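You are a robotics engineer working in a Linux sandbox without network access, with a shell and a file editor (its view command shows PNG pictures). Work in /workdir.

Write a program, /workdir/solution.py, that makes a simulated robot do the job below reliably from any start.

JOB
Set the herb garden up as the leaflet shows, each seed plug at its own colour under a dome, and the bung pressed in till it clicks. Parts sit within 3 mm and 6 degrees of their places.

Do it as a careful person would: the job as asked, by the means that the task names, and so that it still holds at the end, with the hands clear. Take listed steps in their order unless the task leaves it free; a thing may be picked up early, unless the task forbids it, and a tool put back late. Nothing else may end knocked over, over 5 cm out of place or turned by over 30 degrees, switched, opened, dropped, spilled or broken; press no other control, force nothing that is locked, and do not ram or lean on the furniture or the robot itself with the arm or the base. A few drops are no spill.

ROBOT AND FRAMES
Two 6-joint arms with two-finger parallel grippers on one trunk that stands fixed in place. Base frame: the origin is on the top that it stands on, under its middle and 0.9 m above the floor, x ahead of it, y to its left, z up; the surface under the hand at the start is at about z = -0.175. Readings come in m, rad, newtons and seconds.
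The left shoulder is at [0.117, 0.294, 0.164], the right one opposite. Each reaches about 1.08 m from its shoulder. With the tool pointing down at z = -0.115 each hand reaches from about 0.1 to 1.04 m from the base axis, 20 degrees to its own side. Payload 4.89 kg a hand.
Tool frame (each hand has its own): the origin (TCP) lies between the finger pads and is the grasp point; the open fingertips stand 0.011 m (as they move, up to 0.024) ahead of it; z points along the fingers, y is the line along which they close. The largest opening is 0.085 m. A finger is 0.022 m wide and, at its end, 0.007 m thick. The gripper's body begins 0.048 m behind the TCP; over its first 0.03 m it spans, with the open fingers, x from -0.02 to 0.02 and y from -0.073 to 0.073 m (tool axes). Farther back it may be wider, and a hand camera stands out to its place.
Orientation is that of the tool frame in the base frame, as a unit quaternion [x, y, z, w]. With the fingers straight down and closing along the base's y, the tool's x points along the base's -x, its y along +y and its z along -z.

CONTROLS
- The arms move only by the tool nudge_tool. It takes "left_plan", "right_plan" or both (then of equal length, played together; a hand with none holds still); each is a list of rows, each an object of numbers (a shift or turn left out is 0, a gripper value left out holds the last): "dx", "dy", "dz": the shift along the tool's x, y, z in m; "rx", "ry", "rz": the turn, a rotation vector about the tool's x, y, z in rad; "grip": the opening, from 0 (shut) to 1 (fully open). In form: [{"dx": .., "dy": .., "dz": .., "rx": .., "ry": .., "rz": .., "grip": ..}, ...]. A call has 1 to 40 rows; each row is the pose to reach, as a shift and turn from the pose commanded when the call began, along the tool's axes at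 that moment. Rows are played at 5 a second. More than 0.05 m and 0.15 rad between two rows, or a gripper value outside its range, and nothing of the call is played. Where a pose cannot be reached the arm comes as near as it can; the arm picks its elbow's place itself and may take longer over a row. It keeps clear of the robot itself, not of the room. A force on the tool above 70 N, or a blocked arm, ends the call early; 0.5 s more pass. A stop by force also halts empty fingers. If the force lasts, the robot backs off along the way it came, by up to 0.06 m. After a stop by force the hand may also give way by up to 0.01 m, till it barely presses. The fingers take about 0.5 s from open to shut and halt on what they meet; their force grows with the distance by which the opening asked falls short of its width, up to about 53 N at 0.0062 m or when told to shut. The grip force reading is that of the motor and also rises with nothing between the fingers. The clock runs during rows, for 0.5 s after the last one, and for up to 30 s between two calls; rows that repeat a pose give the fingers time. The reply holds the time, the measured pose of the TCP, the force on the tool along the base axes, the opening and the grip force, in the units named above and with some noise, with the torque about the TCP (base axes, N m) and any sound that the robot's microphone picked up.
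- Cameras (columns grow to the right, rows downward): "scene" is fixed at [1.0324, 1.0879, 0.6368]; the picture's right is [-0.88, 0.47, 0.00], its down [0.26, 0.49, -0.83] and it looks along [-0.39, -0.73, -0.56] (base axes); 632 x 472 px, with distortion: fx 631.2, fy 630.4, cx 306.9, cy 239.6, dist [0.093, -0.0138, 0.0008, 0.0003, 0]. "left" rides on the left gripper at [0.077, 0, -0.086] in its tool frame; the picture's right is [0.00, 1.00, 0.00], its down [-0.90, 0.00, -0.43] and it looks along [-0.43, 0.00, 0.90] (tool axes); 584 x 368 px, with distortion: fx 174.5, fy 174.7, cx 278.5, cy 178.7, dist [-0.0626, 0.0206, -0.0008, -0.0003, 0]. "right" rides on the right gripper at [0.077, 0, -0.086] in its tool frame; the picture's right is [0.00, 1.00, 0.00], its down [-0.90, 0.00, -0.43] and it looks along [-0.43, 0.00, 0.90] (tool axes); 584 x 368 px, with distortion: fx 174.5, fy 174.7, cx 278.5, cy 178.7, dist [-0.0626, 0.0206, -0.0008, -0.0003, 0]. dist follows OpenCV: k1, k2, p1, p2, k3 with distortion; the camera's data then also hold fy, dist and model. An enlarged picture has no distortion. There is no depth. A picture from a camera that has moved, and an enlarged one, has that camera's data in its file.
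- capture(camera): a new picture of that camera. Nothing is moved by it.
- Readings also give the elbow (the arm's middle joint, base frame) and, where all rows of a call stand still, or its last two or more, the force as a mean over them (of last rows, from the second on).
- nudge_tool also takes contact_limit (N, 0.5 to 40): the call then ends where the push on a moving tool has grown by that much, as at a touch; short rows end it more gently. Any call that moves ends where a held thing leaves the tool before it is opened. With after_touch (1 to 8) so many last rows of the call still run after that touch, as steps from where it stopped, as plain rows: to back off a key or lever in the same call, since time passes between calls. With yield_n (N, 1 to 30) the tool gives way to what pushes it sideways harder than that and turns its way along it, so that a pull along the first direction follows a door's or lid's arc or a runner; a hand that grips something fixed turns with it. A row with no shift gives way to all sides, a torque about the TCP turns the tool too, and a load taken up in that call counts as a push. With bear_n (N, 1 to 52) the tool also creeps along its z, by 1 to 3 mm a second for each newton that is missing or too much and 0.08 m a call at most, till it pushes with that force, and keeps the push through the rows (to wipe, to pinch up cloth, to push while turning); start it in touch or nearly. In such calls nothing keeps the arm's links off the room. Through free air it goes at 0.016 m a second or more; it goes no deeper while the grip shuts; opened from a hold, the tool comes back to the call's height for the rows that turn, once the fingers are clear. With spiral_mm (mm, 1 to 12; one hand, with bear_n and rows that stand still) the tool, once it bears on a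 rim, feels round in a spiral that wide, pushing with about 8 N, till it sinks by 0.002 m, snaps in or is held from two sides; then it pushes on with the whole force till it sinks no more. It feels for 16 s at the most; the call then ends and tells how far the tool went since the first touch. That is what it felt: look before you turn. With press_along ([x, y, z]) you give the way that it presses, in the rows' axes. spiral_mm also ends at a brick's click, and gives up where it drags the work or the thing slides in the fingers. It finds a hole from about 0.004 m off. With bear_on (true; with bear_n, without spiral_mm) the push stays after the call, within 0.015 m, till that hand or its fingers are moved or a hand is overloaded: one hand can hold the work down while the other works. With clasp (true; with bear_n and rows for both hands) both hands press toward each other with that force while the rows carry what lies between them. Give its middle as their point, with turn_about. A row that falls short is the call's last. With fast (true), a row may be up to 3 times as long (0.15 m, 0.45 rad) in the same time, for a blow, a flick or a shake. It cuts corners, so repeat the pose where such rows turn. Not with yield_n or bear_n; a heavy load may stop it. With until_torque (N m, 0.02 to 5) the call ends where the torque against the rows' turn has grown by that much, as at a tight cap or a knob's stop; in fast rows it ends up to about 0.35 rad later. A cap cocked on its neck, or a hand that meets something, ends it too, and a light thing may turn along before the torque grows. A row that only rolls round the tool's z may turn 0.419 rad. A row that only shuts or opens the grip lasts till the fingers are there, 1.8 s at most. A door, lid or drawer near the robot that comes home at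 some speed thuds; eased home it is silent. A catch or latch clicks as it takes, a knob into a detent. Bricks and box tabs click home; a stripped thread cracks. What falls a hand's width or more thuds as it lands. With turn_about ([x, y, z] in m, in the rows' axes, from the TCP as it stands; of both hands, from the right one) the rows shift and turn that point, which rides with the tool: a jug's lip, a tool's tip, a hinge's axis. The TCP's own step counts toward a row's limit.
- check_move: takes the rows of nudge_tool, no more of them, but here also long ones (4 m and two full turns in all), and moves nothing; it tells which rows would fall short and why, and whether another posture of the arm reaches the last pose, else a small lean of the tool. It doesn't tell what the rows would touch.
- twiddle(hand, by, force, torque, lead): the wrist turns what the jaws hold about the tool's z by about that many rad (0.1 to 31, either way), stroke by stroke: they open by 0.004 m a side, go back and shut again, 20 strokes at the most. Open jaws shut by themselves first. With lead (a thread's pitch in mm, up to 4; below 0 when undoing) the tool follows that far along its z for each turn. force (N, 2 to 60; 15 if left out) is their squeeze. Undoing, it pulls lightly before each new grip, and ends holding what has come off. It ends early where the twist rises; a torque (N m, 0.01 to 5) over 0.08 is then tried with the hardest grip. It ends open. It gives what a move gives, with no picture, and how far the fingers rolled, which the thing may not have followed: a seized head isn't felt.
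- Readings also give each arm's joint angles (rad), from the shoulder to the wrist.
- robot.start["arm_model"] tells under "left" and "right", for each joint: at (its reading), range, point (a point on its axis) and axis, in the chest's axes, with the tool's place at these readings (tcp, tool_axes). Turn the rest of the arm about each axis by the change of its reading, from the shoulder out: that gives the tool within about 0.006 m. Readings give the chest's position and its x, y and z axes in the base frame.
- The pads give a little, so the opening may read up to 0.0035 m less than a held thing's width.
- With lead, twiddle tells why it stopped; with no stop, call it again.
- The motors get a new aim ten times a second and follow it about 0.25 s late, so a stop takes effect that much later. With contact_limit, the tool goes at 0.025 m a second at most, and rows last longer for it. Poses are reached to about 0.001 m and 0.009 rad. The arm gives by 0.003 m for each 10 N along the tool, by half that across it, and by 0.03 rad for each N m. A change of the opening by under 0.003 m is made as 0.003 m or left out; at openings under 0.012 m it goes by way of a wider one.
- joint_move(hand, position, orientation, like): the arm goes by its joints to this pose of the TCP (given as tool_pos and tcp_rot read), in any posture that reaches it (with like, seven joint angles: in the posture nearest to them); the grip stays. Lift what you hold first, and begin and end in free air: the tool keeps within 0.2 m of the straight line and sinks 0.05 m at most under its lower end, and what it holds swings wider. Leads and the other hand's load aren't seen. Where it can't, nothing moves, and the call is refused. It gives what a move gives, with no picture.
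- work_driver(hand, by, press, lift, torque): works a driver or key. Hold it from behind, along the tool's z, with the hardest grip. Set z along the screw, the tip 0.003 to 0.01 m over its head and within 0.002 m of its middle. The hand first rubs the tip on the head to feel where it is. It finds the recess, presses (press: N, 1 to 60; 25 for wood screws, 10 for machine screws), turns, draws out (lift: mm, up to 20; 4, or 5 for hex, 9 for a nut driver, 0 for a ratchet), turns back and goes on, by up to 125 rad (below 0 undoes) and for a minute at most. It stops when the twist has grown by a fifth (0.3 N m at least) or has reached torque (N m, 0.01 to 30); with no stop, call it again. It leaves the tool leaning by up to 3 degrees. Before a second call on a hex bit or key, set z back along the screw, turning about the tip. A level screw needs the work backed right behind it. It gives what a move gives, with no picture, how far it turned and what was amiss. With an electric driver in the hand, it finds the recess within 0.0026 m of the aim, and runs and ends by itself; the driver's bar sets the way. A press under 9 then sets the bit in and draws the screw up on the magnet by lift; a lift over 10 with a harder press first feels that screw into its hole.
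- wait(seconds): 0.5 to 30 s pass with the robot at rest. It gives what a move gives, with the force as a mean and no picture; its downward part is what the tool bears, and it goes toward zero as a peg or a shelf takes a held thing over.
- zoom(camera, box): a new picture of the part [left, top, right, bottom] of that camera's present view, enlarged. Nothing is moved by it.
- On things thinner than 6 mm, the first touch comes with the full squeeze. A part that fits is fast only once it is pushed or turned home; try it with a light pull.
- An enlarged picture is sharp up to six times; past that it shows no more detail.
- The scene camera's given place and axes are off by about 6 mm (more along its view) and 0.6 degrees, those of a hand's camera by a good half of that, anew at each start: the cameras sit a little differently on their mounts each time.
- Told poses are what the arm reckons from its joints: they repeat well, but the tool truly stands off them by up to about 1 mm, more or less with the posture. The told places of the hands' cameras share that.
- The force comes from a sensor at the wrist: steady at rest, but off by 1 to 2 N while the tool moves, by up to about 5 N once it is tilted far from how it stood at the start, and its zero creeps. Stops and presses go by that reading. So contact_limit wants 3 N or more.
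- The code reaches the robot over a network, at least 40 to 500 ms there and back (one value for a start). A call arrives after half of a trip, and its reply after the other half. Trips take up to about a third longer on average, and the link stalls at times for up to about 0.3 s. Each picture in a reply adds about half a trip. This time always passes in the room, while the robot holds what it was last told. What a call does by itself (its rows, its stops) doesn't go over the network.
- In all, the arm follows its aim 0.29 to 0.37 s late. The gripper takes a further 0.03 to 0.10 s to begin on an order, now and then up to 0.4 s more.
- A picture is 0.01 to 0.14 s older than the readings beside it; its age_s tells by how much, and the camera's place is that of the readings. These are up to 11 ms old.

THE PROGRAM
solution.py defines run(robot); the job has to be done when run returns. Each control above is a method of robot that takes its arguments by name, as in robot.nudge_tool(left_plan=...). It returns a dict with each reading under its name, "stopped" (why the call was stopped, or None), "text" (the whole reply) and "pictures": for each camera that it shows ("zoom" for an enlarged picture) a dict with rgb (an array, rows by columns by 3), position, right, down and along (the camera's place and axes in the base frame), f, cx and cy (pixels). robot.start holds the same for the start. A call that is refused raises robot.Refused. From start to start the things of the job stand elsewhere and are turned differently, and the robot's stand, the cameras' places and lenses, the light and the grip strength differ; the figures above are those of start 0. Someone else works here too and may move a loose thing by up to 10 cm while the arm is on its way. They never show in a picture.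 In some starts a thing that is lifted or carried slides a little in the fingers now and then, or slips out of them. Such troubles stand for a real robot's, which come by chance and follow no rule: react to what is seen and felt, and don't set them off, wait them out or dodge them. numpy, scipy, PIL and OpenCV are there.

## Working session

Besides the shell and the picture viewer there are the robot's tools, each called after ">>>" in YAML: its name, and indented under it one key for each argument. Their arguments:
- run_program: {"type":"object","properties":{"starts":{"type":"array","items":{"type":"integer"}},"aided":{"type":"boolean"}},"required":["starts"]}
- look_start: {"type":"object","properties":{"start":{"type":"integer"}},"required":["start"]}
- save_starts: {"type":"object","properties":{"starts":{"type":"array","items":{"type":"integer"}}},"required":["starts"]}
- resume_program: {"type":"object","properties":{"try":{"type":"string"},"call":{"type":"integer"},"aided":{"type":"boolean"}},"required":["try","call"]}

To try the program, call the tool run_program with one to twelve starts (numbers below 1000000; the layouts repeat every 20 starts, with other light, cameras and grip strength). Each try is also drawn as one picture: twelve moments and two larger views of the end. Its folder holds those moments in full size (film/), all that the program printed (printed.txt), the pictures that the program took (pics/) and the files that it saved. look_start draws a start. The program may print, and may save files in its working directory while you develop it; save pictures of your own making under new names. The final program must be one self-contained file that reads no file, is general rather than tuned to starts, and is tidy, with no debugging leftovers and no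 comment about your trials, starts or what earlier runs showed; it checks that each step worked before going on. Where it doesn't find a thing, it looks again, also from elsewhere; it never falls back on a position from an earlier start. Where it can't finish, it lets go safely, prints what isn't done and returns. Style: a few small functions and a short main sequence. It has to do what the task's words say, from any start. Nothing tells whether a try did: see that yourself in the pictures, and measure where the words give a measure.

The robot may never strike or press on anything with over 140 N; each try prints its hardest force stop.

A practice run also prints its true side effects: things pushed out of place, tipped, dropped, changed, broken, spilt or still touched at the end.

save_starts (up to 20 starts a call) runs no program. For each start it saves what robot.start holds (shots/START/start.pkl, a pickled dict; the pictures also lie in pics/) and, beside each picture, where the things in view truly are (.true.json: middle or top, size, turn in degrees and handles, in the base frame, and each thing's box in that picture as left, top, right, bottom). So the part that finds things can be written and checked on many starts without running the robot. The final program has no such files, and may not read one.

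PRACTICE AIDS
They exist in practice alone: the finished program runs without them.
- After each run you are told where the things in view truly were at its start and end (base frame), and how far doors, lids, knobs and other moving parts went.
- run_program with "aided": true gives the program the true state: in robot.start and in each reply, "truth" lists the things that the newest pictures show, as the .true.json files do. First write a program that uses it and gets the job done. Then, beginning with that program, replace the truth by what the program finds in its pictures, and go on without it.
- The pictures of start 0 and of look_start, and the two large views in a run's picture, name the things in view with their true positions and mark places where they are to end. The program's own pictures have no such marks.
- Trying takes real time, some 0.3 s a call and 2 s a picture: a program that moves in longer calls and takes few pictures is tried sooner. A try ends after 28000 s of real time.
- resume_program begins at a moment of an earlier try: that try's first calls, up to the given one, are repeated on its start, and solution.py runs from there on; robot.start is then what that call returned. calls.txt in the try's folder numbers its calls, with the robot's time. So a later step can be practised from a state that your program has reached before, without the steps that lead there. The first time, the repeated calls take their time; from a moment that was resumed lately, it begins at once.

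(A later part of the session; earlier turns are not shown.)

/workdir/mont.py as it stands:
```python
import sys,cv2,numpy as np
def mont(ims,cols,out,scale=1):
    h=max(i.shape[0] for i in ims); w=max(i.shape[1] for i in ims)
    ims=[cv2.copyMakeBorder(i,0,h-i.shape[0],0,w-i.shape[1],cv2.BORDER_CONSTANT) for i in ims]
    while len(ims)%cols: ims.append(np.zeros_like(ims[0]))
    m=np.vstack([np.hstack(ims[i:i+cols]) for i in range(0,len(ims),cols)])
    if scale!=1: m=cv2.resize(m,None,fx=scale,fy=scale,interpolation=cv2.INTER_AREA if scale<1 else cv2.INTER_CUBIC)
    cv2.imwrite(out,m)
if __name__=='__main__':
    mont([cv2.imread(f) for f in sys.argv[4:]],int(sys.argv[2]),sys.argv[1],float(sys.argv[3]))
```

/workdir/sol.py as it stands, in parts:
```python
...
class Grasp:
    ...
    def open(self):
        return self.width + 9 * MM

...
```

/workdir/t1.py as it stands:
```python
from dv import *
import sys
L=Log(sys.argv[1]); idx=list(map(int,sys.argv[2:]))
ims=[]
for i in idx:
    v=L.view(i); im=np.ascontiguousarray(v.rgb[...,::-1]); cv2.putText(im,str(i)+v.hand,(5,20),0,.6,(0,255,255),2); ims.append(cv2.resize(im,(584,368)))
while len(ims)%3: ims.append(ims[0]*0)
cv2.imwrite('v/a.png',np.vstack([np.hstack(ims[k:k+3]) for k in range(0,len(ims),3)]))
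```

```bash
cd /workdir && cat src/d_job.py
```

```text
# ---------------------------------------------------------------- the table

SMALL = ('pump', 'cup', 'dome', 'bung', *SEEDS)
BODY = Shape(cone('any', 60, 60, 0, 900), *[cone('any', 80, 80, 0, 230, 60, y) for y in (-420, 420)],
             block('any', 360, 3000, -900, -5))
HAND = len(gripper_balls(0))


class Bench:
    """The robot and what it knows of the table."""

    def __init__(self, robot):
        readings = dict(robot.start)
        self.arms = [Arm(robot, name, readings) for name in ('left', 'right')]
        self.loose, self.built, self.scenery = [], [], []
        self.missing = []   # loose things that are no longer where they were
        self.faint = []     # finds that a closer look did not bear out
        self.spots = []     # level places where a part may be put down
        self.level = None

    @property
    def things(self):
        return self.loose + self.built + self.scenery

    def other(self, arm):
        return self.arms[arm.side > 0]

    def cost(self, arm, tool, opening, margin=7 * MM, ignore=None):
        """Near 0 for an easy pose with the margin clear all round, over 1 where something would be touched."""
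        posture = arm.balls(tool, opening)
        if posture is None:
            return 9
        balls, roll = posture
        room = [(thing.distance(balls[:, :3]) - balls[:, 3]).min() for thing in self.things if thing is not ignore]
        room += [(BODY.distance(balls[:HAND + 18, :3]) - balls[:HAND + 18, 3]).min(),
                 max((apart(balls, parked) - .03 for _, parked in self.other(arm).rests), default=1),
                 (balls[:, 2] - balls[:, 3]).min() - self.level + margin / 2]
        return min(max(1 - min(room) / margin, 0), 8) + .02 * abs(roll) + .2 * max(abs(roll) - 2.5, 0)

    def travel(self, arm, goal, opening=None):
        """Up, across above everything on the way, and down to the goal. Tells whether the hand got there."""
        start = arm.pose
        load = gripper_balls(arm.opening)[:48:4, :3]
        if arm.held:
            load = np.vstack([load, carry(arm.hold, arm.held.shape.rims[::2, :3])])

        def route(height):
            ends = [raised(pose, max(height - pose[2, 3], 0)) for pose in (start, goal)]
            return ends[:1] + arm.sweep(*ends)

        def is_clear(poses, limit):
            points = np.vstack([carry(pose, load) for pose in poses])
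            return (points[:, 2].min() > self.level + .072
                    and all(thing.distance(points).min() > .022 for thing in self.loose + self.built)
                    and all(self.cost(arm, pose, arm.opening) < limit for pose in poses[1:]))

        heights = np.arange(min(start[2, 3], goal[2, 3]), self.level + .42, .02)
        limits = (max(min(self.cost(arm, goal, arm.opening), .9) + .1, .5), .7)
        routes = (route(height) for limit, height in product(limits, heights) if is_clear(route(height), limit))
        poses = next(routes, None)
        if poses is None or not self.make_way(arm, poses + [goal]):
            return False
        if gap(arm.pose, start) > .02:
            return self.travel(arm, goal, opening)
        poses = between(start, poses[0], .03) + poses + poses[-1:] + between(poses[-1], goal, .03) + [goal] * 2
        arm.follow(poses, opening)
        if arm.overloaded:
            self.scenery.append(Thing('obstacle', frame(arm.pose[:3, 3])))
        return gap(arm.pose, goal) < 6 * MM

    def way_out(self, arm, rest):
        """The highest way to the rest that is clear, or else the least hindered one."""
        start = arm.pose
        heights = np.linspace(max(rest[2, 3], start[2, 3]), min(self.level + .12, start[2, 3]), 8)
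        tops = [raised(start, height - start[2, 3]) for height in heights]
        return min((between(start, top, .035) + [top] + arm.sweep(top, rest) + [rest] for top in tops),
                   key=lambda poses: sum(max(self.cost(arm, pose, arm.opening, .03) - .5, 0) for pose in poses))

    def make_way(self, arm, poses, mutual=True):
        """Sends the other arm to a rest from which it does not hinder these poses. Tells whether they are free."""
        other = self.other(arm)
        needed = np.vstack([posture[0] for pose in poses if (posture := arm.balls(pose, .085))] or [[9] * 4])
        rest, _ = max(other.rests, key=lambda rest: min(apart(needed, rest[1]), .08) - .01 * gap(rest[0], other.pose))
        if gap(other.pose, rest) < .02:
            return True
        route = self.way_out(other, rest)
        if mutual and any(gap(arm.pose, pose) < .02 for pose, _ in arm.rests):
            self.make_way(other, route, False)
        other.follow(route)
        posture = other.balls(other.pose, .085)
        return posture is None or apart(needed, posture[0]) > 0

    def withdraw(self):
        """Takes both hands up and aside."""
        for arm in self.arms:
            if arm.rests:
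                self.travel(arm, arm.rests[len(arm.rests) // 2][0])

    def survey(self):
        """Finds the table, the leaflet and the tank, trues both cameras and notes the loose parts."""
        guess = self.arms[0].pose[2, 3] - .32
        views = [view for arm in self.arms for view in arm.look_round(raised(arm.pose, .1))]
        self.level = table_height(views, guess) - 4 * MM
        self.scenery = find_leaflet(views, self.level)
        for arm in self.arms:
            rests = [frame(arm.base * (1, 1, 0), (0, 0, arm.side * swing)) @ pointing((.44, 0, self.level + .4), 0)
                     for swing in (-.2, 0, .3, .6, .9)]
            rests = [pose for pose in rests if self.cost(arm, pose, .085, .025) < .5] or rests[:1]
            arm.rests = [(pose, arm.balls(pose, .085)[0]) for pose in rests]
        if not (self.scenery and self.measure_tank(views)):
            self.withdraw()
            views += [view for arm in self.arms for view in arm.look_round(arm.pose)]
            self.scenery = self.scenery or find_leaflet(views, self.level)
            if not self.measure_tank(views):
                raise Stuck('the tank was not found')
        tank, views = self.built[0], [view.develop() for view in views]
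        self.level = tank.pose[2, 3]
        ring = [carry(tank.pose @ spin(k * PI / 12), (.2, 0, 0)) for k in range(24)]
        self.spots = sorted(ring, key=lambda spot: patchiness(views, spot))[:8]
        for leaflet in self.scenery[:1]:
            fit(leaflet, views, (12, 8, 4), STANDING + (0, 0, 0, .02, 0, 0, 0, 0))
            self.scenery.append(Thing('lee', leaflet.pose @ inverse(SLOPE)))
        views = [view.without([tank]) for view in views]
        for kind in GRASPS:
            found = find(kind, views, self.level + 3 * MM, 8 if kind in ('cup', 'dome', 'post') else 4)
            self.note(thing for thing in found if thing.score > .22)
        self.take_stock()
        return tank

    def take_stock(self):
        """Looks closer at the crowd of small parts and at faint finds. The tall post must be known from the outset."""
        crowd = np.median([thing.middle for thing in self.loose if thing.kind in SMALL] or [self.guide.middle], axis=0)
        if view := self.visit(crowd, .36, .16):
            self.scan(view, SMALL, crowd, .22)
        self.faint = sorted((thing for thing in self.loose if not thing.is_distinct), key=lambda thing: -thing.score)
        self.loose = [thing for thing in self.loose if thing.is_distinct]
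        for thing in self.faint:
            if thing.kind in self.lacking and (view := self.visit(thing.middle, .36, .16)):
                self.scan(view, self.lacking, thing.middle, .22)
        self.candidates('post')

    @property
    def lacking(self):
        return Counter(KIT) - Counter(thing.kind for thing in self.loose + self.built)

    def measure_tank(self, views):
        """Finds the tank by its outline and trues both cameras on it. Tells whether that worked."""
        found = find('tank', [view.plain() for view in views], self.level, 3)
        self.built = [tank for tank in found if tank.score > .4][:1]
        return bool(self.built) and all(self.true_camera(arm, self.built[0]) for arm in self.arms)

    def true_camera(self, arm, tank):
        """Fits the camera's colour cast and mounting to pictures of the tank from several sides."""
        views, middle = [], carry(tank.pose, (0, .01, .05))
        for yaw, lean in ((-1.9, .35), (-.6, -.35), (.6, .35), (1.9, -.35)):
            poses = [arm.viewpoint(middle, .3, yaw * turn, lean * tilt) for turn in (1, .6) for tilt in (1, -1, 0)]
            pose = next((pose for pose in poses if self.cost(arm, pose, .085, .02) < .5), None)
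            if pose is not None and self.travel(arm, pose):
                views.append(arm.look(tank.points()))
        if len(views) < 2:
            return False
        arm.cast[:] = colour_cast(views, tank)
        views = [view.develop() for view in views]
        return fit(tank, views, (20, 12, 8, 5, 3, 2, 1.5, 1), STANDING, camera=arm.correction).score > .4

    def note(self, found):
        """Enters finds among the loose things, in the stead of what was noted at their places."""
        def weight(thing):
            return thing.score * (1.5 if thing.shape.turns == 1 or thing.tilt > .3 else 1)

        for thing in sorted(found, key=weight):
            if self.is_in_range(thing.middle) and not self.is_on_garden(thing):
                rivals = [other for other in self.loose if thing.overlaps(other) or other.overlaps(thing)]
                if all((other.kind == thing.kind and other.tilt < .3) or weight(other) < weight(thing)
                       for other in rivals):
                    self.loose = [other for other in self.loose if other not in rivals] + [thing]

    def scan(self, view, kinds, centre, reach):
        for kind in kinds:
            found = find(kind, [view], self.level + 3 * MM, 5, centre, reach)
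            self.note(thing for thing in found if thing.is_distinct)

    def visit(self, target, distance, reach, lean=0):
        """A picture of the target's surroundings, taken by an empty hand; None if neither gets there."""
        def effort(way):
            arm, pose = way
            return (self.cost(arm, pose, arm.opening, .02) + gap(arm.pose, pose) / 5 + abs(pose[1, 3] - arm.base[1]) / 4
                    + abs(wrap(heading(pose) - heading(arm.pose))) / 30)

        ways = [(arm, arm.viewpoint(target, distance, yaw, lean))
                for arm in self.arms if not arm.held for yaw in np.arange(-3, 3.1, .5)]
        for arm, pose in sorted(ways, key=effort)[:3]:
            if self.cost(arm, pose, arm.opening, .02) < .6 and self.travel(arm, pose):
                return arm.look(around(target, reach))
        return None

    def stereo(self, target, distance, reach):
        """Pictures of the target from two sides, as far as they can be had."""
        return [view for lean in (.35, -.35) if (view := self.visit(target, distance, reach, lean))]

    def is_possible(self, thing):
        """Whether the thing rests on something and runs into nothing."""
        points = thing.points()
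        foot = points[:, 2].min() - self.level
        gaps = {other: other.distance(points) for other in self.things}
        hollow = ('deck', 'cup') if thing.kind in SEEDS else ('deck',)
        is_borne = foot < 17 * MM or min(map(min, gaps.values())) < 4 * MM
        return (is_borne and foot > -5 * MM and self.is_in_range(thing.middle)
                and all(np.mean(gaps[other] < -2 * MM) < .1 for other in gaps if other.kind not in hollow))

    def recheck(self, views, centre):
        """Follows the loose things round the centre; those that are gone are noted as missing."""
        for thing in [thing for thing in self.loose if np.linalg.norm(thing.middle - centre) < .16]:
            others = [other for other in self.built + self.loose if other is not thing]
            if any(view.sample(view.clear, thing.points())[1].all() for view in views):
                seen = fit(copy(thing), [view.plain() for view in views], (8, 4, 2, 1), LOOSE, others)
                if seen.score > .3:
                    thing.pose = seen.pose
                else:
                    self.miss(thing)

    def guesses(self, last, views, reach):
        """The poses in which a thing may lie near its last one, the likeliest first."""
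        known, guide = self.built + self.loose, self.guide
        views = [view.without(known) for view in views]
        floors = [self.level + 3 * MM]
        if guide.distance(np.r_[last.middle[:2], guide.middle[2]]) < reach + .04:
            floors.append(guide.pose[2, 3] + (6 if guide.kind == 'deck' else 12) * MM)
        count = 6 if reach > .1 else 14
        found = [thing for view, floor in product(views, floors)
                 for thing in find_fallen(last.kind, view, np.r_[last.middle[:2], floor], reach, count)]
        found += [last] if views else []
        for thing in found:
            fit(thing, views, (8, 5, 3, 1.5, 1, .6), FALLEN, self.built)
            steady = min(abs(thing.tilt - tilt) for tilt in (0, 1.37, 1.53, PI)) < .1
            thing.score = all_round(thing, views, known) * (1 if steady else .87)
            if thing.kind in ('pump', *SEEDS) and reach < .1:
                thing.score *= .5 + .5 * np.mean([tip_shown(thing, view, known) for view in views])
        return sorted(filter(self.is_possible, found), key=lambda thing: -thing.score)

    def seek(self, last):
        """Looks for a thing that may now lie in any way near its last pose: first widely, then closely."""
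        centre, span, spots = np.r_[last.middle[:2], self.level + .03], last.shape.span, []
        views = self.stereo(centre, .29, .15)
        self.recheck(views, centre)
        for rough in self.guesses(copy(last), views, .16):
            is_new = all(np.linalg.norm(rough.middle - spot) > .035 for spot in spots)
            if is_new and rough.score > .15 and len(spots) < 3:
                spots.append(rough.middle)
                views = self.stereo(rough.middle, .18 + span, 1.3 * span + .015)
                for thing in self.guesses(rough, views, span / 2 + .01)[:1]:
                    if thing.score > .4:
                        thing.sought = True
                        self.loose.append(thing)
                        return True
        return False

    def miss(self, thing):
        """Strikes the thing off, to be looked for afresh; as a last resort if it may have been a false find."""
        self.loose = [other for other in self.loose if other is not thing]
        (self.missing if thing.score > .5 or thing.sought else self.faint).append(thing)

    def candidates(self, kind):
        """The loose things of a kind. While none is known, the hands look over the table bit by bit."""
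        def known():
            return [thing for thing in self.loose if thing.kind == kind]

        for thing in [thing for thing in self.missing if thing.kind == kind]:
            if kind in self.lacking:
                self.missing.remove(thing)
                self.seek(thing)
        centre = self.built[0].pose[:3, 3]
        stations = [spot for spot in ground(centre, .42, .21, self.level).reshape(-1, 3) if self.is_in_range(spot, .5)]
        stations.sort(key=lambda spot: np.linalg.norm(spot - centre))
        for spot in stations:
            if not known() and (view := self.visit(spot, .38, .16)):
                self.scan(view, self.lacking, spot, .22)
        for spot in [thing.pose[:3, 3] for thing in self.faint if thing.kind == kind] + stations:
            if not known():
                self.seek(Thing(kind, frame(spot)))
        return known()

    def is_in_range(self, point, reach=.6):
        """Whether the point is on the open table round the tank."""
        spot = np.r_[point[:2], self.level + .01]
        return (np.linalg.norm(spot - self.built[0].pose[:3, 3]) < reach and spot[0] > -.05
                and all(solid.distance(spot) > 0 for solid in (BODY, *self.scenery)))

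    def is_on_garden(self, thing):
        return (abs(carry(inverse(self.built[0].pose), thing.middle)[:2]) < (.14, .08)).all()

    def take(self, thing):
        """Strikes the thing off, and remembers the level place that it leaves free."""
        self.loose.remove(thing)
        foot = thing.points()[:, 2].min()
        if foot < self.level + 8 * MM and thing.kind != 'post' and not self.is_on_garden(thing):
            offsets = [(-.06, 0, 0), (0, 0, 0), (.06, 0, 0)] if thing.kind == 'deck' else [thing.shape.middle]
            self.spots += [np.r_[spot[:2], foot] for spot in carry(thing.pose, offsets)]

    def free_spots(self, thing):
        """Level places near the thing with much room round them."""
        def room(spot):
            return min(other.distance(spot + .02 * UP) for other in self.things if other is not thing)

        spots = sorted(self.spots, key=lambda spot: min(room(spot), .11) - .1 * np.linalg.norm(spot - thing.middle))
        return [spot for spot in spots[-6:] if room(spot) > .03]

    @property
    def guide(self):
        """The part by which the garden is followed."""
        return next((thing for thing in self.built if thing.kind == 'deck'), self.built[0])

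    def track(self, view, cover=()):
        """Follows the garden by its deck, should it have been nudged. Tells whether it is still about there."""
        guide = self.guide
        seen, others = Thing(guide.kind, guide.pose), [thing for thing in (*self.built, *cover) if thing is not guide]
        if guide.kind == 'deck':
            fit(seen, [view], (4, 2, 1, .6), SEATED, others=others)
        if judge(seen, [view], others, .03) < (.33 if guide.kind == 'deck' else .12):
            return False
        self.shift(seen.pose @ inverse(guide.pose))
        return True

    def shift(self, change):
        for thing in self.built:
            thing.pose = change @ thing.pose

    def regard(self):
        """A picture of the whole garden, which is searched for and measured anew."""
        tank, guide = self.built[0], self.guide
        for distance, reach in ((.3, .14), (.38, .22), (.44, .3)):
            if view := self.visit(guide.pose[:3, 3], distance, reach):
                found = [copy(guide), *find(guide.kind, [view], guide.pose[2, 3], 4, guide.pose[:3, 3], .3)]
                for seen in found:
                    seen.pose = raised(seen.pose, guide.pose[2, 3] - seen.pose[2, 3])
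                    others = [Thing(thing.kind, seen.pose @ inverse(guide.pose) @ thing.pose)
                              for thing in self.built if thing is not guide]
                    fit(seen, [view], (4, 2, 1, .6), SEATED, others=others)
                best = max(found, key=lambda seen: seen.score)
                if best.score > .4:
                    self.shift(best.pose @ inverse(guide.pose))
                    fit(tank, [view], (1.5, 1, .6), SEATED, others=self.built[1:])
                    return view
        raise Stuck('the garden was lost from sight')


def apart(balls, others):
    return (np.linalg.norm(balls[:, None, :3] - others[:, :3], axis=2) - balls[:, 3:] - others[:, 3]).min()
```

```bash
cd /workdir && cat dev.py; sed -n '470,500p' runs/036_start5217/calls.txt | cut -c1-300; cat dv.py | head -60
```

```text
# ================================================================ dev hooks
import pickle as _pk, time as _tm, sys as _sys, traceback as _tb
LOG = dict(views=[], fits=[], notes=[], events=[])
_out = []; HARD = 2300
def say(*a): _out.append(' '.join(map(str, a)))
def _f(p):
    z = p[:3, 2]
    return '(%.1f %.1f %.1f) y%.0f t%.1f' % (*(p[:3, 3] * 1000), np.degrees(np.arctan2(p[1, 0], p[0, 0])), np.degrees(np.arccos(np.clip(z[2], -1, 1))))
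def _v(x): return '[' + ' '.join('%.1f' % a for a in x) + ']'
_look = Arm.look
def _look2(self, points=None):
    v = _look(self, points); v.id = len(LOG['views'])
    LOG['views'].append(dict(hand=self.name, tool=self.pose, opening=self.opening, cal=self.correction.copy(), cast=self.cast.copy(), told=v.told, truth=LOG.get('truth'), t=self.readings['t'], who=_sys._getframe(1).f_code.co_name,
                             pic={k: x for k, x in LOG['pic'].items() if k != 'rgb'}, png=cv2.imencode('.png', LOG['pic']['rgb'])[1]))
    return v
Arm.look = _look2
_fit = fit
def fit(thing, views, widths, *a, **k):
    first = thing.pose.copy(); r = _fit(thing, views, widths, *a, **k)
    who = _sys._getframe(1).f_code.co_name
    if who not in ('find', 'guesses') or thing.score > .3: LOG['fits'].append(dict(who=who, kind=thing.kind, views=[v.id for v in views], first=first, pose=thing.pose.copy(), score=thing.score, others=[(o.kind, o.pose.copy()) for o in k.get('others', ())]))
    if who not in ('find', '<listcomp>', 'guesses', 'measure_hold', 'find_leaflet') and not (who == 'regard' and thing.score < .5):
        d = inverse(first) @ thing.pose
        say('  fit', who, thing.kind, [v.id for v in views], _f(thing.pose), 's%.2f' % thing.score + ('/%.2f' % judge(thing, views, k.get('others', ()), .03) if who == 'track' else ''), 'moved', _v((thing.pose - first)[:3, 3] * 1000), _v(np.degrees(turn_of(d))),
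              ('cal ' + _v(k['camera'] * 1000)) if k.get('camera') is not None else '')
    return r
class _Spy:
    def __init__(s, r): s.r = r; s.start = r.start; s.Refused = r.Refused; s.n = 0
    def __getattr__(s, name):
        def call(**k):
            rep = getattr(s.r, name)(**k); s.n += 1
            if rep.get('t', 0) > HARD: raise RuntimeError('hard time cap')
            if rep.get('pictures'): LOG['pic'] = list(rep['pictures'].values())[0]; LOG['truth'] = rep.get('truth')
            extra = {a: b for a, b in rep.items() if not a.startswith(('left_', 'right_', 'chest', 'stopped')) and a not in ('t', 'text', 'pictures', 'truth') and 'joints allow' not in a and 'so far' not in a}
            h = 'left' if 'left_plan' in k else 'right'
            if name == 'nudge_tool' and (rep['stopped'] or extra or len(k) > 1 or len(k[h + '_plan'][0]) < 3 or len(k[h + '_plan']) == 2):
                st = (rep['stopped'] or '').replace('the force on the tool changed by as much as was asked', 'touch').replace('; the commanded pose', '|').split('|')[0].split('): ')[-1]
                say('  #%d t%.0f' % (s.n, rep['t']), h, ' '.join('%s=%s' % (a, b) for a, b in k.items() if 'plan' not in a and a != 'press_along'), _v(np.array(rep[h + '_tool_pos']) * 1000), 'F', _v(rep[h + '_wrist_force']), 'open %.1f' % (rep[h + '_opening'] * 1000), rep[h + '_grip_force'], st[:200], ('!! ' + str(extra)) if extra else '')
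            LOG['notes'].append((s.n, name, rep['text']))
            return rep
        return call
def _wrap(name, before=None, after=None):
    old = globals()[name]
    def new(*a, **k):
        if before: before(*a, **k)
        r = old(*a, **k)
        if after: after(r, *a, **k)
        return r
    globals()[name] = new
def _a(bench, place):
    say('==', place.kind, place.offset, 'cpu %.0f' % _tm.process_time(), 'call', bench.arms[0].robot.n)
    if place.kind == 'pump':
        for t in bench.loose + bench.scenery: say('  loose', t.kind, _f(t.pose), round(t.score, 2))
_wrap('assemble', _a)
_wrap('best_plan', None, lambda r, b, things, *a: say('  NO PLAN', [(t.kind, _f(t.pose)) for t in things]) if r is None else say('  plan cost %.2f' % r.cost, r.arm.name, _f(r.thing.pose), 'tool', _v(r.tool[:3, 3] * 1000), 'y%.0f l%.0f' % (np.degrees(heading(r.tool)), np.degrees(lean_of(r.tool))), 'of', len(things), '' if r.rest is None else 'REST %s y%.0f l%.0f' % (_v(r.rest[:3, 3] * 1000), np.degrees(heading(r.rest)), np.degrees(lean_of(r.rest)))))
_guesses = Bench.guesses
def _guesses2(self, last, views, reach):
    e = dict(kind=last.kind, last=last.pose.copy(), centre=last.middle, reach=reach, views=[v.id for v in views], built=[(t.kind, t.pose.copy()) for t in self.built], loose=[(t.kind, t.pose.copy()) for t in self.loose], level=self.level)
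    LOG['events'].append(e); r = _guesses(self, last, views, reach); e['found'] = [(t.pose.copy(), t.score) for t in r]
    say('  SEEK' if reach > .15 else '    CLOSE', len(LOG['events']) - 1, last.kind, e['views'], ' | '.join('%s t%.0f %.2f' % (_v(t.middle * 1000), np.degrees(t.tilt), t.score) for t in r[:2])); return r
Bench.guesses = _guesses2
_wrap('ease_in', None, lambda r, b, arm, place, tool: say('  eased', place.kind, r, 'off', _v((arm.pose - tool)[:3, 3] * 1000)))
_wrap('sits_right', None, lambda r, bench, views, place, part: say('  sits', place.kind, r, 'in tank', _f(inverse(bench.built[0].pose) @ part.pose)))
_mh = measure_hold
def measure_hold(arm, view):
    first = arm.pose @ arm.hold; _mh(arm, view); p = arm.held.pose
    say('  hold', arm.held.kind, [view.id], _f(p), 's%.2f' % arm.held.score, 'moved', _v((p - first)[:3, 3] * 1000), _v(np.degrees(turn_of(inverse(first) @ p))))
_wrap('colours_of', None, lambda r, *a: say('  colours', r))
def _after_park(r, bench):
    if not bench.built: return
    rb = bench.arms[0].robot; p = rb.start['pictures']['scene']
    d = carry(bench.built[0].pose, (0, 0, .09)) - np.array(p['position']); z = d @ np.array(p['along'])
    u, v = p['cx'] + p['f'] * (d @ np.array(p['right'])) / z, p['cy'] + p['f'] * (d @ np.array(p['down'])) / z
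    h = p['f'] * .17 / z
    rb.zoom(camera='scene', box=[int(max(u - h, 0)), int(max(v - .75 * h, 0)), int(min(u + h, 631)), int(min(v + .75 * h, 471))])
    say('END t %.0f' % bench.arms[0].readings['t'], 'tank', _f(bench.built[0].pose))
_wrap('park', None, _after_park)
_run = run
def run(robot):
    t0 = _tm.time(); c0 = _tm.process_time()
    try:
        _run(_Spy(robot))
    except Exception:
        say(_tb.format_exc()); raise
    finally:
        LOG.pop('pic', 0); _pk.dump(LOG, open('log.pkl', 'wb')); open('dev.txt', 'w').write('\n'.join(_out) + '\n'); print('real %.0f s cpu %.0f s' % (_tm.time() - t0, _tm.process_time() - c0))
_wrap('colour_cast', None, lambda r, views, tank: say('  cast', np.round(r, 2), 'means', [int(v.raw.mean()) for v in views]))
470 1081.2 s nudge_tool
471 1081.3 s zoom
472 1083.7 s nudge_tool
473 1085.0 s nudge_tool
474 1086.3 s nudge_tool
475 1087.7 s nudge_tool
476 1089.3 s nudge_tool
477 1090.5 s nudge_tool
478 1091.6 s nudge_tool
479 1092.7 s nudge_tool
480 1093.8 s nudge_tool
481 1095.0 s nudge_tool
482 1096.1 s nudge_tool
483 1097.2 s nudge_tool
484 1098.3 s nudge_tool
485 1099.5 s nudge_tool
486 1100.6 s nudge_tool
487 1102.4 s nudge_tool
488 1106.1 s nudge_tool
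489 1107.4 s nudge_tool
490 1108.8 s nudge_tool
491 1110.3 s nudge_tool
492 1113.8 s nudge_tool
493 1113.8 s zoom
494 1117.3 s nudge_tool
495 1117.4 s zoom
496 1130.2 s nudge_tool
497 1130.2 s zoom
498 1133.7 s nudge_tool
499 1133.8 s zoom
500 1168.5 s nudge_tool
import numpy as np, cv2, pickle, json, time
from sol import *
from mont import mont
def tool_of(d,h):
    T=np.eye(4); T[:3,:3]=Rotation.from_quat(d[h+'_tcp_rot']).as_matrix(); T[:3,3]=d[h+'_tool_pos']; return T
def mkview(pic,tool,op,cal=None,cast=None):
    v=View(pic,tool,op,np.zeros(6) if cal is None else cal,np.ones(3) if cast is None else cast); v.rgb=pic['rgb']; return v
def draw(v,things,sc=1,others=(),mask=True,lab=True):
    im=np.ascontiguousarray(v.rgb[...,::-1])
    if mask:
        c,_=cv2.findContours(v.clear.astype(np.uint8),cv2.RETR_LIST,cv2.CHAIN_APPROX_NONE); im=cv2.drawContours(im.copy(),c,-1,(255,255,0),1)
    im=cv2.resize(im,None,fx=sc,fy=sc,interpolation=cv2.INTER_CUBIC)
    for t in things:
        P=v.edges(t,[o for o in others if o is not t])[0]; U=v.project(P)
        for u in U:
            if abs(u).max()<3000: cv2.circle(im,(int(((u[0]+.5)*sc-.5)*16),int(((u[1]+.5)*sc-.5)*16)),12,(255,0,255),-1,cv2.LINE_AA,4)
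        u=v.project(t.pose[:3,3])*sc
        if lab and abs(u).max()<3000: cv2.putText(im,'%s %.2f'%(t.kind[:4],t.score),(int(u[0])+8,int(u[1])),0,0.4,(0,255,255),1,cv2.LINE_AA)
    return im
NAMES={'herb garden tank':'tank','little water pump':'pump','planting deck':'deck','black net cup':'cup','clear sprouting dome':'dome','basil seed plug':'green','dill seed plug':'yellow','thyme seed plug':'red','chive seed plug':'purple','mint seed plug':'blue'}
def truth_things(T):
    out=[]
    for t in T:
        k=NAMES.get(t['name'])
        if k:
            p=frame([*t['centre'][:2],t['foot_top_z'][0]],(0,0,np.radians(t['yaw'])))
            if k=='tank': p=p@frame((0,-.017,0))
            out.append(Thing(k,p))
    return out
def yaw_of(p): return np.degrees(np.arctan2(p[1,0],p[0,0]))
import glob
class Log:
    def __init__(s,run):
        s.dir=sorted(glob.glob(f'/workdir/runs/{run}*'))[0]; s.L=pickle.load(open(s.dir+'/log.pkl','rb')); s.V=s.L['views']; s.fits=s.L['fits']
        s.cal={h:np.zeros(6) for h in('left','right')}
        s.cast={h:np.ones(3) for h in('left','right')}
        for v in s.V: s.cal[v['hand']]=v['cal']; s.cast[v['hand']]=v.get('cast',np.ones(3))
    def view(s,i,cal='last'):
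        d=s.V[i]; pic=dict(d['pic'],rgb=cv2.imdecode(d['png'],1))
        c=s.cal[d['hand']].copy() if isinstance(cal,str) else (np.zeros(6) if cal is None else cal)
        v=mkview(pic,d['tool'],d['opening'],c,s.cast[d['hand']]); v.id=i; v.hand=d['hand']; v.tool=d['tool']; v.truth=truth_things(d['truth'] or []) if d.get('truth') else []; return v

def recal(L,TT):
    """calibrate offline from views 6..13 with the tank started at its true pose"""
    for idx in ((6,7,8,9),(10,11,12,13)):
        h=L.V[idx[0]]['hand']; c=np.zeros(6); vs=[L.view(i,c) for i in idx]; t=Thing('tank',TT[0].pose.copy())
        fit(t,vs,(12,8,5,3,2,1.5,1),STANDING*(1,1,1,1,1,1),camera=c); L.cal[h]=c; print(h,(c*1000).round(1),round(t.score,2),((t.pose-TT[0].pose)[:3,3]*1000).round(1))
def truth0(r):
    n=int(r.split('start')[1])%20
    return truth_things(json.load(open(f'/workdir/shots/{n}/pics/000_scene.true.json'))['things'])

from scipy.optimize import least_squares
import sol
def tune(kind,build,p0,items,widths,free=(1,1,0,0,0,1),quiet=False):
    """items: list of (pose, views, others). Fits shape params (dict) and poses together."""
    keys=list(p0); p=np.array([p0[k] for k in keys],float); free=np.flatnonzero(free); poses=[it[0].copy() for it in items]
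    mk=lambda p: build(type('P',(),dict(zip(keys,p))))
    for w in widths:
        SHAPES[kind]=mk(p); M=[]
        for n,(pose,it) in enumerate(zip(poses,items)):
```

```bash
cd /workdir && python3 - <<'E'
import pickle
L=pickle.load(open('runs/036_start5217/log.pkl','rb'))
for n,name,t in L['notes']:
    if 476<=n<=492:
        print(n,name,' | '.join(l for l in t.split('\n') if not l.startswith(('left','chest')) and 'elbow' not in l and 'joint angles' not in l)[:520])
E
python3 t1.py 036_start5217 76 79 80 81 82 83
```

```text
476 nudge_tool t: 1089.3 | right_tool_pos: [0.5497, 0.0451, -0.0666] | right_tcp_rot: [0.804, -0.594, 0.008, 0.003] | right_wrist_force: [-0.3, -0.5, 1.1] | right_wrist_torque: [0.07, -0.03, 0.0] | right_opening: 0.0215 | right_grip_force: 56.3 | right joints allow a turn about the tool's z of: [4.363, -1.745] | stopped in row 5 (right hand): the force on the tool changed by as much as was asked; the commanded pose now lies on the row's line, as far along as the tool got
477 nudge_tool t: 1090.5 | right_tool_pos: [0.5495, 0.045, -0.0666] | right_tcp_rot: [0.804, -0.594, 0.009, 0.001] | right_wrist_force: [0.6, 0.3, 4.8] | right_wrist_torque: [0.04, -0.12, -0.01] | right_opening: 0.0215 | right_grip_force: 56.2 | right joints allow a turn about the tool's z of: [4.363, -1.745]
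478 nudge_tool t: 1091.6 | right_tool_pos: [0.5497, 0.0451, -0.0667] | right_tcp_rot: [0.804, -0.594, 0.007, 0.003] | right_wrist_force: [-3.4, -2.5, 12.7] | right_wrist_torque: [-0.01, 0.07, 0.02] | right_opening: 0.0215 | right_grip_force: 55.5 | right joints allow a turn about the tool's z of: [4.363, -1.745]
479 nudge_tool t: 1092.7 | right_tool_pos: [0.5497, 0.045, -0.0667] | right_tcp_rot: [0.804, -0.594, 0.007, 0.002] | right_wrist_force: [-3.4, -2.7, 18.9] | right_wrist_torque: [0.0, 0.1, 0.03] | right_opening: 0.0215 | right_grip_force: 56.1 | right joints allow a turn about the tool's z of: [4.363, -1.745]
480 nudge_tool t: 1093.8 | right_tool_pos: [0.5498, 0.045, -0.0667] | right_tcp_rot: [0.804, -0.594, 0.007, 0.003] | right_wrist_force: [-5.1, -4.3, 25.8] | right_wrist_torque: [0.01, 0.19, 0.03] | right_opening: 0.0215 | right_grip_force: 55.7 | right joints allow a turn about the tool's z of: [4.363, -1.745]
481 nudge_tool t: 1095.0 | right_tool_pos: [0.5498, 0.0449, -0.0667] | right_tcp_rot: [0.804, -0.594, 0.007, 0.001] | right_wrist_force: [-4.8, -4.1, 31.8] | right_wrist_torque: [0.0, 0.22, 0.03] | right_opening: 0.0215 | right_grip_force: 55.9 | right joints allow a turn about the tool's z of: [4.363, -1.745]
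482 nudge_tool t: 1096.1 | right_tool_pos: [0.5499, 0.044, -0.0672] | right_tcp_rot: [0.804, -0.594, 0.009, 0.0] | right_wrist_force: [-3.4, -6.9, 37.4] | right_wrist_torque: [0.01, 0.17, 0.06] | right_opening: 0.0215 | right_grip_force: 56.2 | right joints allow a turn about the tool's z of: [4.363, -1.745]
483 nudge_tool t: 1097.2 | right_tool_pos: [0.5505, 0.0427, -0.0684] | right_tcp_rot: [0.804, -0.595, 0.012, 0.001] | right_wrist_force: [-2.6, -14.1, 45.4] | right_wrist_torque: [-0.15, 0.19, 0.04] | right_opening: 0.0215 | right_grip_force: 55.8 | right joints allow a turn about the tool's z of: [4.363, -1.745]
484 nudge_tool t: 1098.3 | right_tool_pos: [0.5504, 0.0427, -0.0685] | right_tcp_rot: [0.804, -0.595, 0.014, 0.001] | right_wrist_force: [-1.7, -16.8, 51.7] | right_wrist_torque: [-0.23, 0.12, 0.03] | right_opening: 0.0215 | right_grip_force: 56.3 | right joints allow a turn about the tool's z of: [4.363, -1.745]
485 nudge_tool t: 1099.5 | right_tool_pos: [0.5491, 0.0417, -0.0704] | right_tcp_rot: [0.803, -0.595, 0.018, 0.002] | right_wrist_force: [7.7, -10.6, 13.0] | right_wrist_torque: [-0.38, -0.32, -0.03] | right_opening: 0.0215 | right_grip_force: 55.5 | right joints allow a turn about the tool's z of: [4.363, -1.745]
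486 nudge_tool t: 1100.6 | right_tool_pos: [0.5484, 0.0428, -0.0703] | right_tcp_rot: [0.803, -0.595, 0.016, 0.006] | right_wrist_force: [4.5, -11.9, 5.9] | right_wrist_torque: [-0.34, -0.28, -0.03] | right_opening: 0.0215 | right_grip_force: 56.3 | right joints allow a turn about the tool's z of: [4.363, -1.745]
487 nudge_tool t: 1102.4 | right_tool_pos: [0.5484, 0.0426, -0.0704] | right_tcp_rot: [0.803, -0.595, 0.017, 0.007] | right_wrist_force: [-0.6, -0.2, 0.9] | right_mean force: [-0.41, -0.47, 1.0] | right_wrist_torque: [0.04, -0.09, 0.0] | right_opening: 0.0312 | right_grip_force: 0.1 | right joints allow a turn about the tool's z of: [4.363, -1.745]
488 nudge_tool t: 1106.1 | right_tool_pos: [0.5464, 0.048, -0.0688] | right_tcp_rot: [-0.154, 0.988, 0.005, -0.011] | right_wrist_force: [1.7, -2.2, 1.1] | right_mean force: [1.54, -1.9, 1.33] | right_wrist_torque: [-0.01, -0.05, 0.01] | right_opening: 0.0315 | right_grip_force: 1.3 | right joints allow a turn about the tool's z of: [2.793, -3.316]
489 nudge_tool t: 1107.4 | right_tool_pos: [0.5489, 0.045, -0.0676] | right_tcp_rot: [-0.145, 0.989, 0.001, -0.011] | right_wrist_force: [-0.7, -0.3, 0.3] | right_mean force: [-0.6, -0.21, 0.29] | right_wrist_torque: [0.03, -0.08, -0.02] | right_opening: 0.0312 | right_grip_force: 0.1 | right joints allow a turn about the tool's z of: [2.793, -3.316]
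490 nudge_tool t: 1108.8 | right_tool_pos: [0.5477, 0.0448, -0.0666] | right_tcp_rot: [-0.15, 0.989, -0.003, -0.009] | right_wrist_force: [0.1, -0.1, 0.3] | right_mean force: [0.08, -0.11, 0.35] | right_wrist_torque: [0.03, 0.02, -0.02] | right_opening: 0.0312 | right_grip_force: 0.1 | right joints allow a turn about the tool's z of: [2.793, -3.316]
491 nudge_tool t: 1110.3 | right_tool_pos: [0.548, 0.045, -0.0657] | right_tcp_rot: [-0.149, 0.989, -0.004, -0.008] | right_wrist_force: [-0.4, -0.4, 2.8] | right_mean force: [-0.34, -0.73, 2.39] | right_wrist_torque: [0.03, 0.0, -0.03] | right_opening: 0.0115 | right_grip_force: 0.5 | right joints allow a turn about the tool's z of: [2.793, -3.316]
492 nudge_tool t: 1113.8 | right_tool_pos: [0.6629, 0.0439, 0.0287] | right_tcp_rot: [-0.002, 0.985, 0.001, -0.174] | right_wrist_force: [-1.1, 0.1, -0.1] | right_mean force: [-0.97, 0.07, 0.29] | right_wrist_torque: [-0.01, -0.09, 0.0] | right_opening: 0.0112 | right_grip_force: 0.0 | right joints allow a turn about the tool's z of: [2.618, -3.316]
```

```bash
cd /workdir && for r in runs/03[0-6]_*; do if [ -f $r/dev.txt ]; then echo "## $r"; sed -n '/== bung/,/== post/p' $r/dev.txt | grep -B3 -m1 snap | cut -c1-120; fi; done 2>/dev/null | head -150
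```

```text
## runs/030_start20
  #418 t930 right  [628.8 112.6 -69.4] F [-3.4 -1.9 16.2] open 21.6 38.2  
  #419 t931 right  [628.8 112.7 -69.4] F [-4.6 -5.8 24.6] open 21.6 38.3  
  #420 t933 right  [628.7 112.4 -69.5] F [-4.2 -2.0 29.0] open 21.6 37.8  
  #421 t934 right  [628.4 112.3 -75.1] F [-3.3 -3.4 26.2] open 21.6 37.9  !! {'heard': 'snap'}
## runs/030_start21
  #463 t1100 right  [634.3 30.3 -70.0] F [-3.1 -1.8 9.3] open 21.6 52.6  
  #464 t1101 right  [633.9 31.0 -71.3] F [-4.1 -1.1 14.6] open 21.6 52.6  
  #465 t1103 right  [633.8 30.8 -72.9] F [-3.5 1.7 17.9] open 21.6 52.7  
  #466 t1104 right  [633.7 30.9 -75.1] F [-4.9 0.3 24.3] open 21.6 53.3  !! {'heard': 'snap'}
## runs/030_start22
  #411 t903 right  [630.1 106.9 -69.4] F [-3.3 -0.9 15.5] open 22.1 50.4  
  #412 t904 right  [629.6 106.7 -70.1] F [-3.3 -1.7 20.5] open 22.1 50.1  
  #413 t905 right  [629.6 106.6 -72.2] F [-3.9 -2.1 25.0] open 22.1 49.8  
  #414 t906 right  [629.7 106.3 -74.4] F [-5.7 -4.6 33.0] open 22.1 49.9  !! {'heard': 'snap'}
## runs/030_start24
  #472 t1192 right  [490.4 168.6 -69.1] F [-1.6 -2.3 10.9] open 21.8 60.1  
  #473 t1193 right  [490.6 168.8 -69.8] F [-2.9 -2.7 14.7] open 21.8 60.1  
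  #474 t1194 right  [490.3 168.9 -70.5] F [-2.3 -3.0 20.1] open 21.8 60.2  
  #475 t1196 right  [490.4 168.6 -73.9] F [-2.9 -3.2 21.9] open 21.8 59.5  !! {'heard': 'snap'}
## runs/031_start25
  #488 t1128 right  [677.0 -119.3 -68.5] F [-2.1 0.2 16.4] open 22.1 55.9  
  #489 t1130 right  [676.9 -119.1 -68.5] F [-3.9 -2.3 24.9] open 22.1 55.7  
  #490 t1131 right  [676.1 -119.3 -70.8] F [-3.6 -2.1 27.0] open 22.1 55.1  
  #491 t1132 right  [676.8 -119.5 -73.6] F [-4.3 -0.8 31.5] open 21.6 56.3  !! {'heard': 'snap'}
## runs/031_start27
  #419 t1035 right  [489.5 -20.4 -71.7] F [-3.5 -1.6 17.5] open 22.0 49.9  
  #420 t1036 right  [489.4 -20.5 -71.9] F [-3.4 -1.6 23.9] open 22.0 50.1  
  #421 t1038 right  [489.4 -20.8 -74.2] F [-4.8 0.2 24.8] open 22.0 50.1  
  #422 t1039 right  [489.4 -20.9 -75.9] F [-5.3 0.8 32.6] open 22.0 49.5  !! {'heard': 'snap'}
## runs/031_start37
  #439 t1066 right  [550.1 44.1 -68.9] F [-2.5 -2.2 11.0] open 21.5 56.2  
  #440 t1067 right  [549.6 44.1 -69.6] F [-2.7 -1.9 15.9] open 21.5 55.5  
  #441 t1068 right  [549.4 44.1 -70.6] F [-2.1 -0.8 20.5] open 21.5 56.3  
  #442 t1070 right  [549.4 43.9 -73.5] F [-4.4 0.9 24.2] open 21.5 56.0  !! {'heard': 'snap'}
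## runs/031_start91
  #480 t1144 left  [445.3 19.4 103.8] F [-0.8 0.9 15.5] open 22.0 56.7  
  #481 t1145 left  [445.6 19.3 102.9] F [-2.0 1.7 21.1] open 22.0 56.4  
  #482 t1146 left  [445.6 19.3 100.7] F [-1.3 0.8 27.3] open 22.0 56.8  
  #483 t1148 left  [445.4 19.5 98.9] F [-0.7 -0.3 33.2] open 22.0 56.6  !! {'heard': 'snap'}
## runs/032_start111
## runs/032_start48
## runs/032_start54
  #463 t1154 right  [557.6 63.1 -70.2] F [-3.0 -1.0 11.7] open 22.0 51.5  
  #464 t1155 right  [557.6 63.1 -70.2] F [-5.1 -2.2 18.5] open 22.0 52.0  
  #465 t1156 right  [557.6 63.1 -70.3] F [-7.1 -3.8 25.6] open 22.0 51.2  
  #466 t1157 right  [557.3 63.3 -75.4] F [-4.0 -1.7 18.9] open 22.0 52.0  !! {'heard': 'snap'}
## runs/032_start76
  #497 t1264 right  [630.7 -50.5 -72.0] F [3.0 0.0 2.8] open 21.6 59.4  
  #498 t1265 right  [630.8 -50.9 -72.6] F [-1.6 -0.1 10.9] open 21.6 58.8  
  #499 t1266 right  [630.9 -50.8 -73.4] F [-3.3 -2.3 15.0] open 21.6 59.4  
  #500 t1268 right  [630.8 -50.7 -76.2] F [-1.3 -2.4 16.9] open 21.6 59.6  !! {'heard': 'snap'}
## runs/033_start111
  #520 t1346 left  [363.2 53.1 103.4] F [-0.9 1.5 17.8] open 22.1 45.9  
  #521 t1348 left  [363.2 53.1 103.4] F [-2.4 3.0 25.8] open 22.1 46.2  
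  #522 t1349 left  [363.4 54.1 101.6] F [0.0 1.4 25.7] open 22.1 45.7  
  #523 t1350 left  [363.3 53.6 98.0] F [0.0 4.7 30.3] open 22.1 46.1  !! {'heard': 'snap'}
## runs/033_start41
  #460 t1013 right  [634.2 30.4 -70.5] F [-0.4 -0.7 10.4] open 21.6 45.7  
  #461 t1014 right  [634.2 30.3 -71.1] F [-3.5 -2.1 14.1] open 21.6 46.4  
  #462 t1015 right  [634.5 30.4 -72.4] F [-1.9 -3.5 21.4] open 21.6 45.7  
  #463 t1016 right  [634.2 30.0 -75.5] F [0.7 -1.7 21.7] open 21.6 45.8  !! {'heard': 'snap'}
## runs/033_start48
  #481 t1179 right  [598.9 -128.0 -69.8] F [-3.2 0.5 22.7] open 21.5 47.1  
  #482 t1180 right  [598.9 -128.0 -69.8] F [-4.0 -1.9 32.4] open 21.5 47.0  
  #483 t1182 right  [598.6 -128.3 -72.4] F [-3.0 -1.4 31.1] open 21.5 46.8  
  #484 t1183 right  [598.2 -128.2 -75.0] F [-5.5 -1.8 35.5] open 21.5 47.3  !! {'heard': 'snap'}
## runs/033_start67
  #465 t1062 right  [489.2 -20.2 -70.7] F [0.9 0.9 8.3] open 22.0 51.4  
  #466 t1063 right  [489.7 -20.5 -71.4] F [-1.6 0.4 15.5] open 22.0 51.8  
  #467 t1064 right  [489.9 -20.5 -72.8] F [-2.3 -1.4 22.3] open 22.0 52.4  
  #468 t1065 right  [489.6 -20.3 -75.8] F [-1.4 -2.9 24.8] open 22.0 51.5  !! {'heard': 'snap'}
## runs/034_start140
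  #452 t1117 right  [628.4 111.5 -71.3] F [-2.4 -0.9 12.1] open 21.6 53.3  
  #453 t1118 right  [628.1 111.5 -72.6] F [-2.9 -3.1 16.3] open 21.6 54.1  
  #454 t1120 right  [628.0 111.5 -74.9] F [-5.8 -3.1 19.7] open 21.6 53.4  
  #455 t1121 right  [628.7 112.2 -76.3] F [-5.1 -4.6 27.8] open 21.6 55.0  !! {'heard': 'snap'}
## runs/034_start142
  #460 t1081 right  [632.0 106.9 -69.0] F [-2.8 -1.4 11.2] open 21.9 51.8  
  #461 t1082 right  [632.0 107.0 -69.1] F [-4.9 -3.0 17.5] open 21.9 51.7  
  #462 t1084 right  [631.8 107.1 -69.2] F [-4.4 -4.1 25.0] open 21.9 51.8  
  #463 t1085 right  [631.0 106.9 -74.8] F [-3.2 0.2 19.9] open 21.9 51.9  !! {'heard': 'snap'}
## runs/034_start143
  #468 t1055 right  [677.9 -32.2 -69.0] F [-4.3 -2.9 22.4] open 21.6 48.2  
  #469 t1056 right  [677.8 -32.3 -69.0] F [-5.3 -1.5 28.4] open 21.6 47.6  
  #470 t1058 right  [677.8 -32.3 -69.1] F [-8.3 -2.5 37.1] open 21.6 48.7  
  #471 t1059 right  [677.3 -32.8 -74.5] F [-10.0 -2.3 49.1] open 21.6 49.0  !! {'heard': 'snap'}
## runs/034_start145
  #463 t992 right  [677.6 -119.3 -69.8] F [-3.7 -0.5 23.8] open 21.9 50.7  
  #464 t994 right  [677.5 -119.4 -69.8] F [-5.1 1.1 30.1] open 21.9 51.5  
  #465 t995 right  [677.1 -119.5 -72.7] F [-3.3 0.2 30.4] open 21.6 50.7  
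  #466 t996 right  [677.1 -119.7 -75.8] F [-5.1 -0.6 35.9] open 21.6 51.6  !! {'heard': 'snap'}
## runs/035_start164
  #468 t1150 right  [490.1 169.5 -70.3] F [-2.6 -0.7 15.7] open 21.6 56.5  
  #469 t1152 right  [490.4 169.1 -71.2] F [-2.5 -3.8 22.2] open 21.6 56.0  
  #470 t1153 right  [490.1 169.4 -72.8] F [-1.8 -5.5 25.8] open 21.6 56.3  
  #471 t1154 right  [490.0 169.0 -75.0] F [-2.5 -4.8 31.5] open 21.6 56.3  !! {'heard': 'snap'}
## runs/035_start166
  #444 t1003 right  [473.6 59.3 -69.6] F [-2.9 -1.8 16.6] open 21.8 58.7  
  #445 t1004 right  [473.4 59.3 -69.6] F [-1.8 -2.4 23.2] open 21.8 58.5  
  #446 t1005 right  [472.7 58.7 -71.7] F [-1.0 -0.8 22.6] open 21.8 58.9  
  #447 t1006 right  [473.2 58.7 -74.7] F [-2.8 -3.6 31.0] open 21.8 58.7  !! {'heard': 'snap'}
## runs/035_start169
  #457 t1040 right  [448.2 132.0 -68.7] F [0.0 -1.2 2.6] open 21.8 54.0  
  #458 t1041 right  [448.0 132.2 -69.2] F [-2.6 -3.0 10.7] open 21.8 53.3  
  #459 t1042 right  [448.1 132.1 -70.5] F [-2.8 -1.3 14.0] open 21.8 53.7  
  #460 t1044 right  [447.6 132.1 -73.4] F [-3.9 -0.8 17.6] open 21.8 53.5  !! {'heard': 'snap'}
## runs/035_start170
  #455 t1025 right  [472.1 46.3 -69.9] F [-2.8 -1.3 11.9] open 22.1 51.2  
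  #456 t1026 right  [472.1 45.6 -70.3] F [-2.6 -1.0 15.7] open 22.1 51.0  
  #457 t1027 right  [471.8 45.8 -71.9] F [-1.2 -1.8 19.2] open 22.1 50.7  
  #458 t1029 right  [472.0 45.9 -74.0] F [-3.2 -2.9 25.3] open 22.1 50.8  !! {'heard': 'snap'}
## runs/036_start5212
  #474 t1124 right  [626.8 -71.0 -71.3] F [-4.8 -3.6 22.7] open 21.6 51.8  
  #475 t1125 right  [626.6 -71.1 -71.3] F [-4.8 -4.6 30.8] open 21.6 51.9  
  #476 t1126 right  [626.3 -71.4 -71.4] F [-5.8 -4.0 37.3] open 21.6 52.2  
  #477 t1127 right  [626.4 -71.7 -76.7] F [-2.7 -6.5 34.7] open 21.6 51.6  !! {'heard': 'snap'}
## runs/036_start5213
  #450 t1009 right  [632.3 -5.4 -68.4] F [-0.5 1.1 2.3] open 21.5 61.2  
  #451 t1010 right  [632.3 -5.5 -68.9] F [-0.4 0.0 10.2] open 21.5 61.5  
  #452 t1011 right  [632.1 -5.3 -69.6] F [-0.1 -1.2 14.0] open 21.5 61.8  
  #453 t1012 right  [632.0 -5.5 -72.4] F [-2.8 -0.7 18.4] open 21.5 61.7  !! {'heard': 'snap'}
## runs/036_start5215
  #463 t1044 right  [681.8 -12.4 -71.0] F [-0.2 -0.3 10.3] open 21.5 51.1  
  #464 t1045 right  [681.8 -12.1 -72.1] F [-1.3 -2.7 15.1] open 21.5 50.6  
  #465 t1046 right  [681.6 -12.5 -74.2] F [-0.9 -0.1 18.5] open 21.5 51.0  
  #466 t1047 right  [681.7 -12.1 -76.0] F [-4.7 -4.4 26.0] open 21.5 50.8  !! {'heard': 'snap'}
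## runs/036_start5217
  #632 t1546 left  [556.2 19.7 -61.2] F [-3.8 2.9 32.8] open 21.5 56.3  
  #633 t1547 left  [556.1 20.5 -61.8] F [-5.2 4.2 40.9] open 21.5 57.0  
  #634 t1548 left  [555.9 21.1 -63.1] F [-6.3 8.7 46.1] open 21.5 56.1  
  #635 t1549 left  [556.0 19.4 -69.4] F [-0.9 0.4 36.8] open 21.5 56.6  !! {'heard': 'snap'}
```

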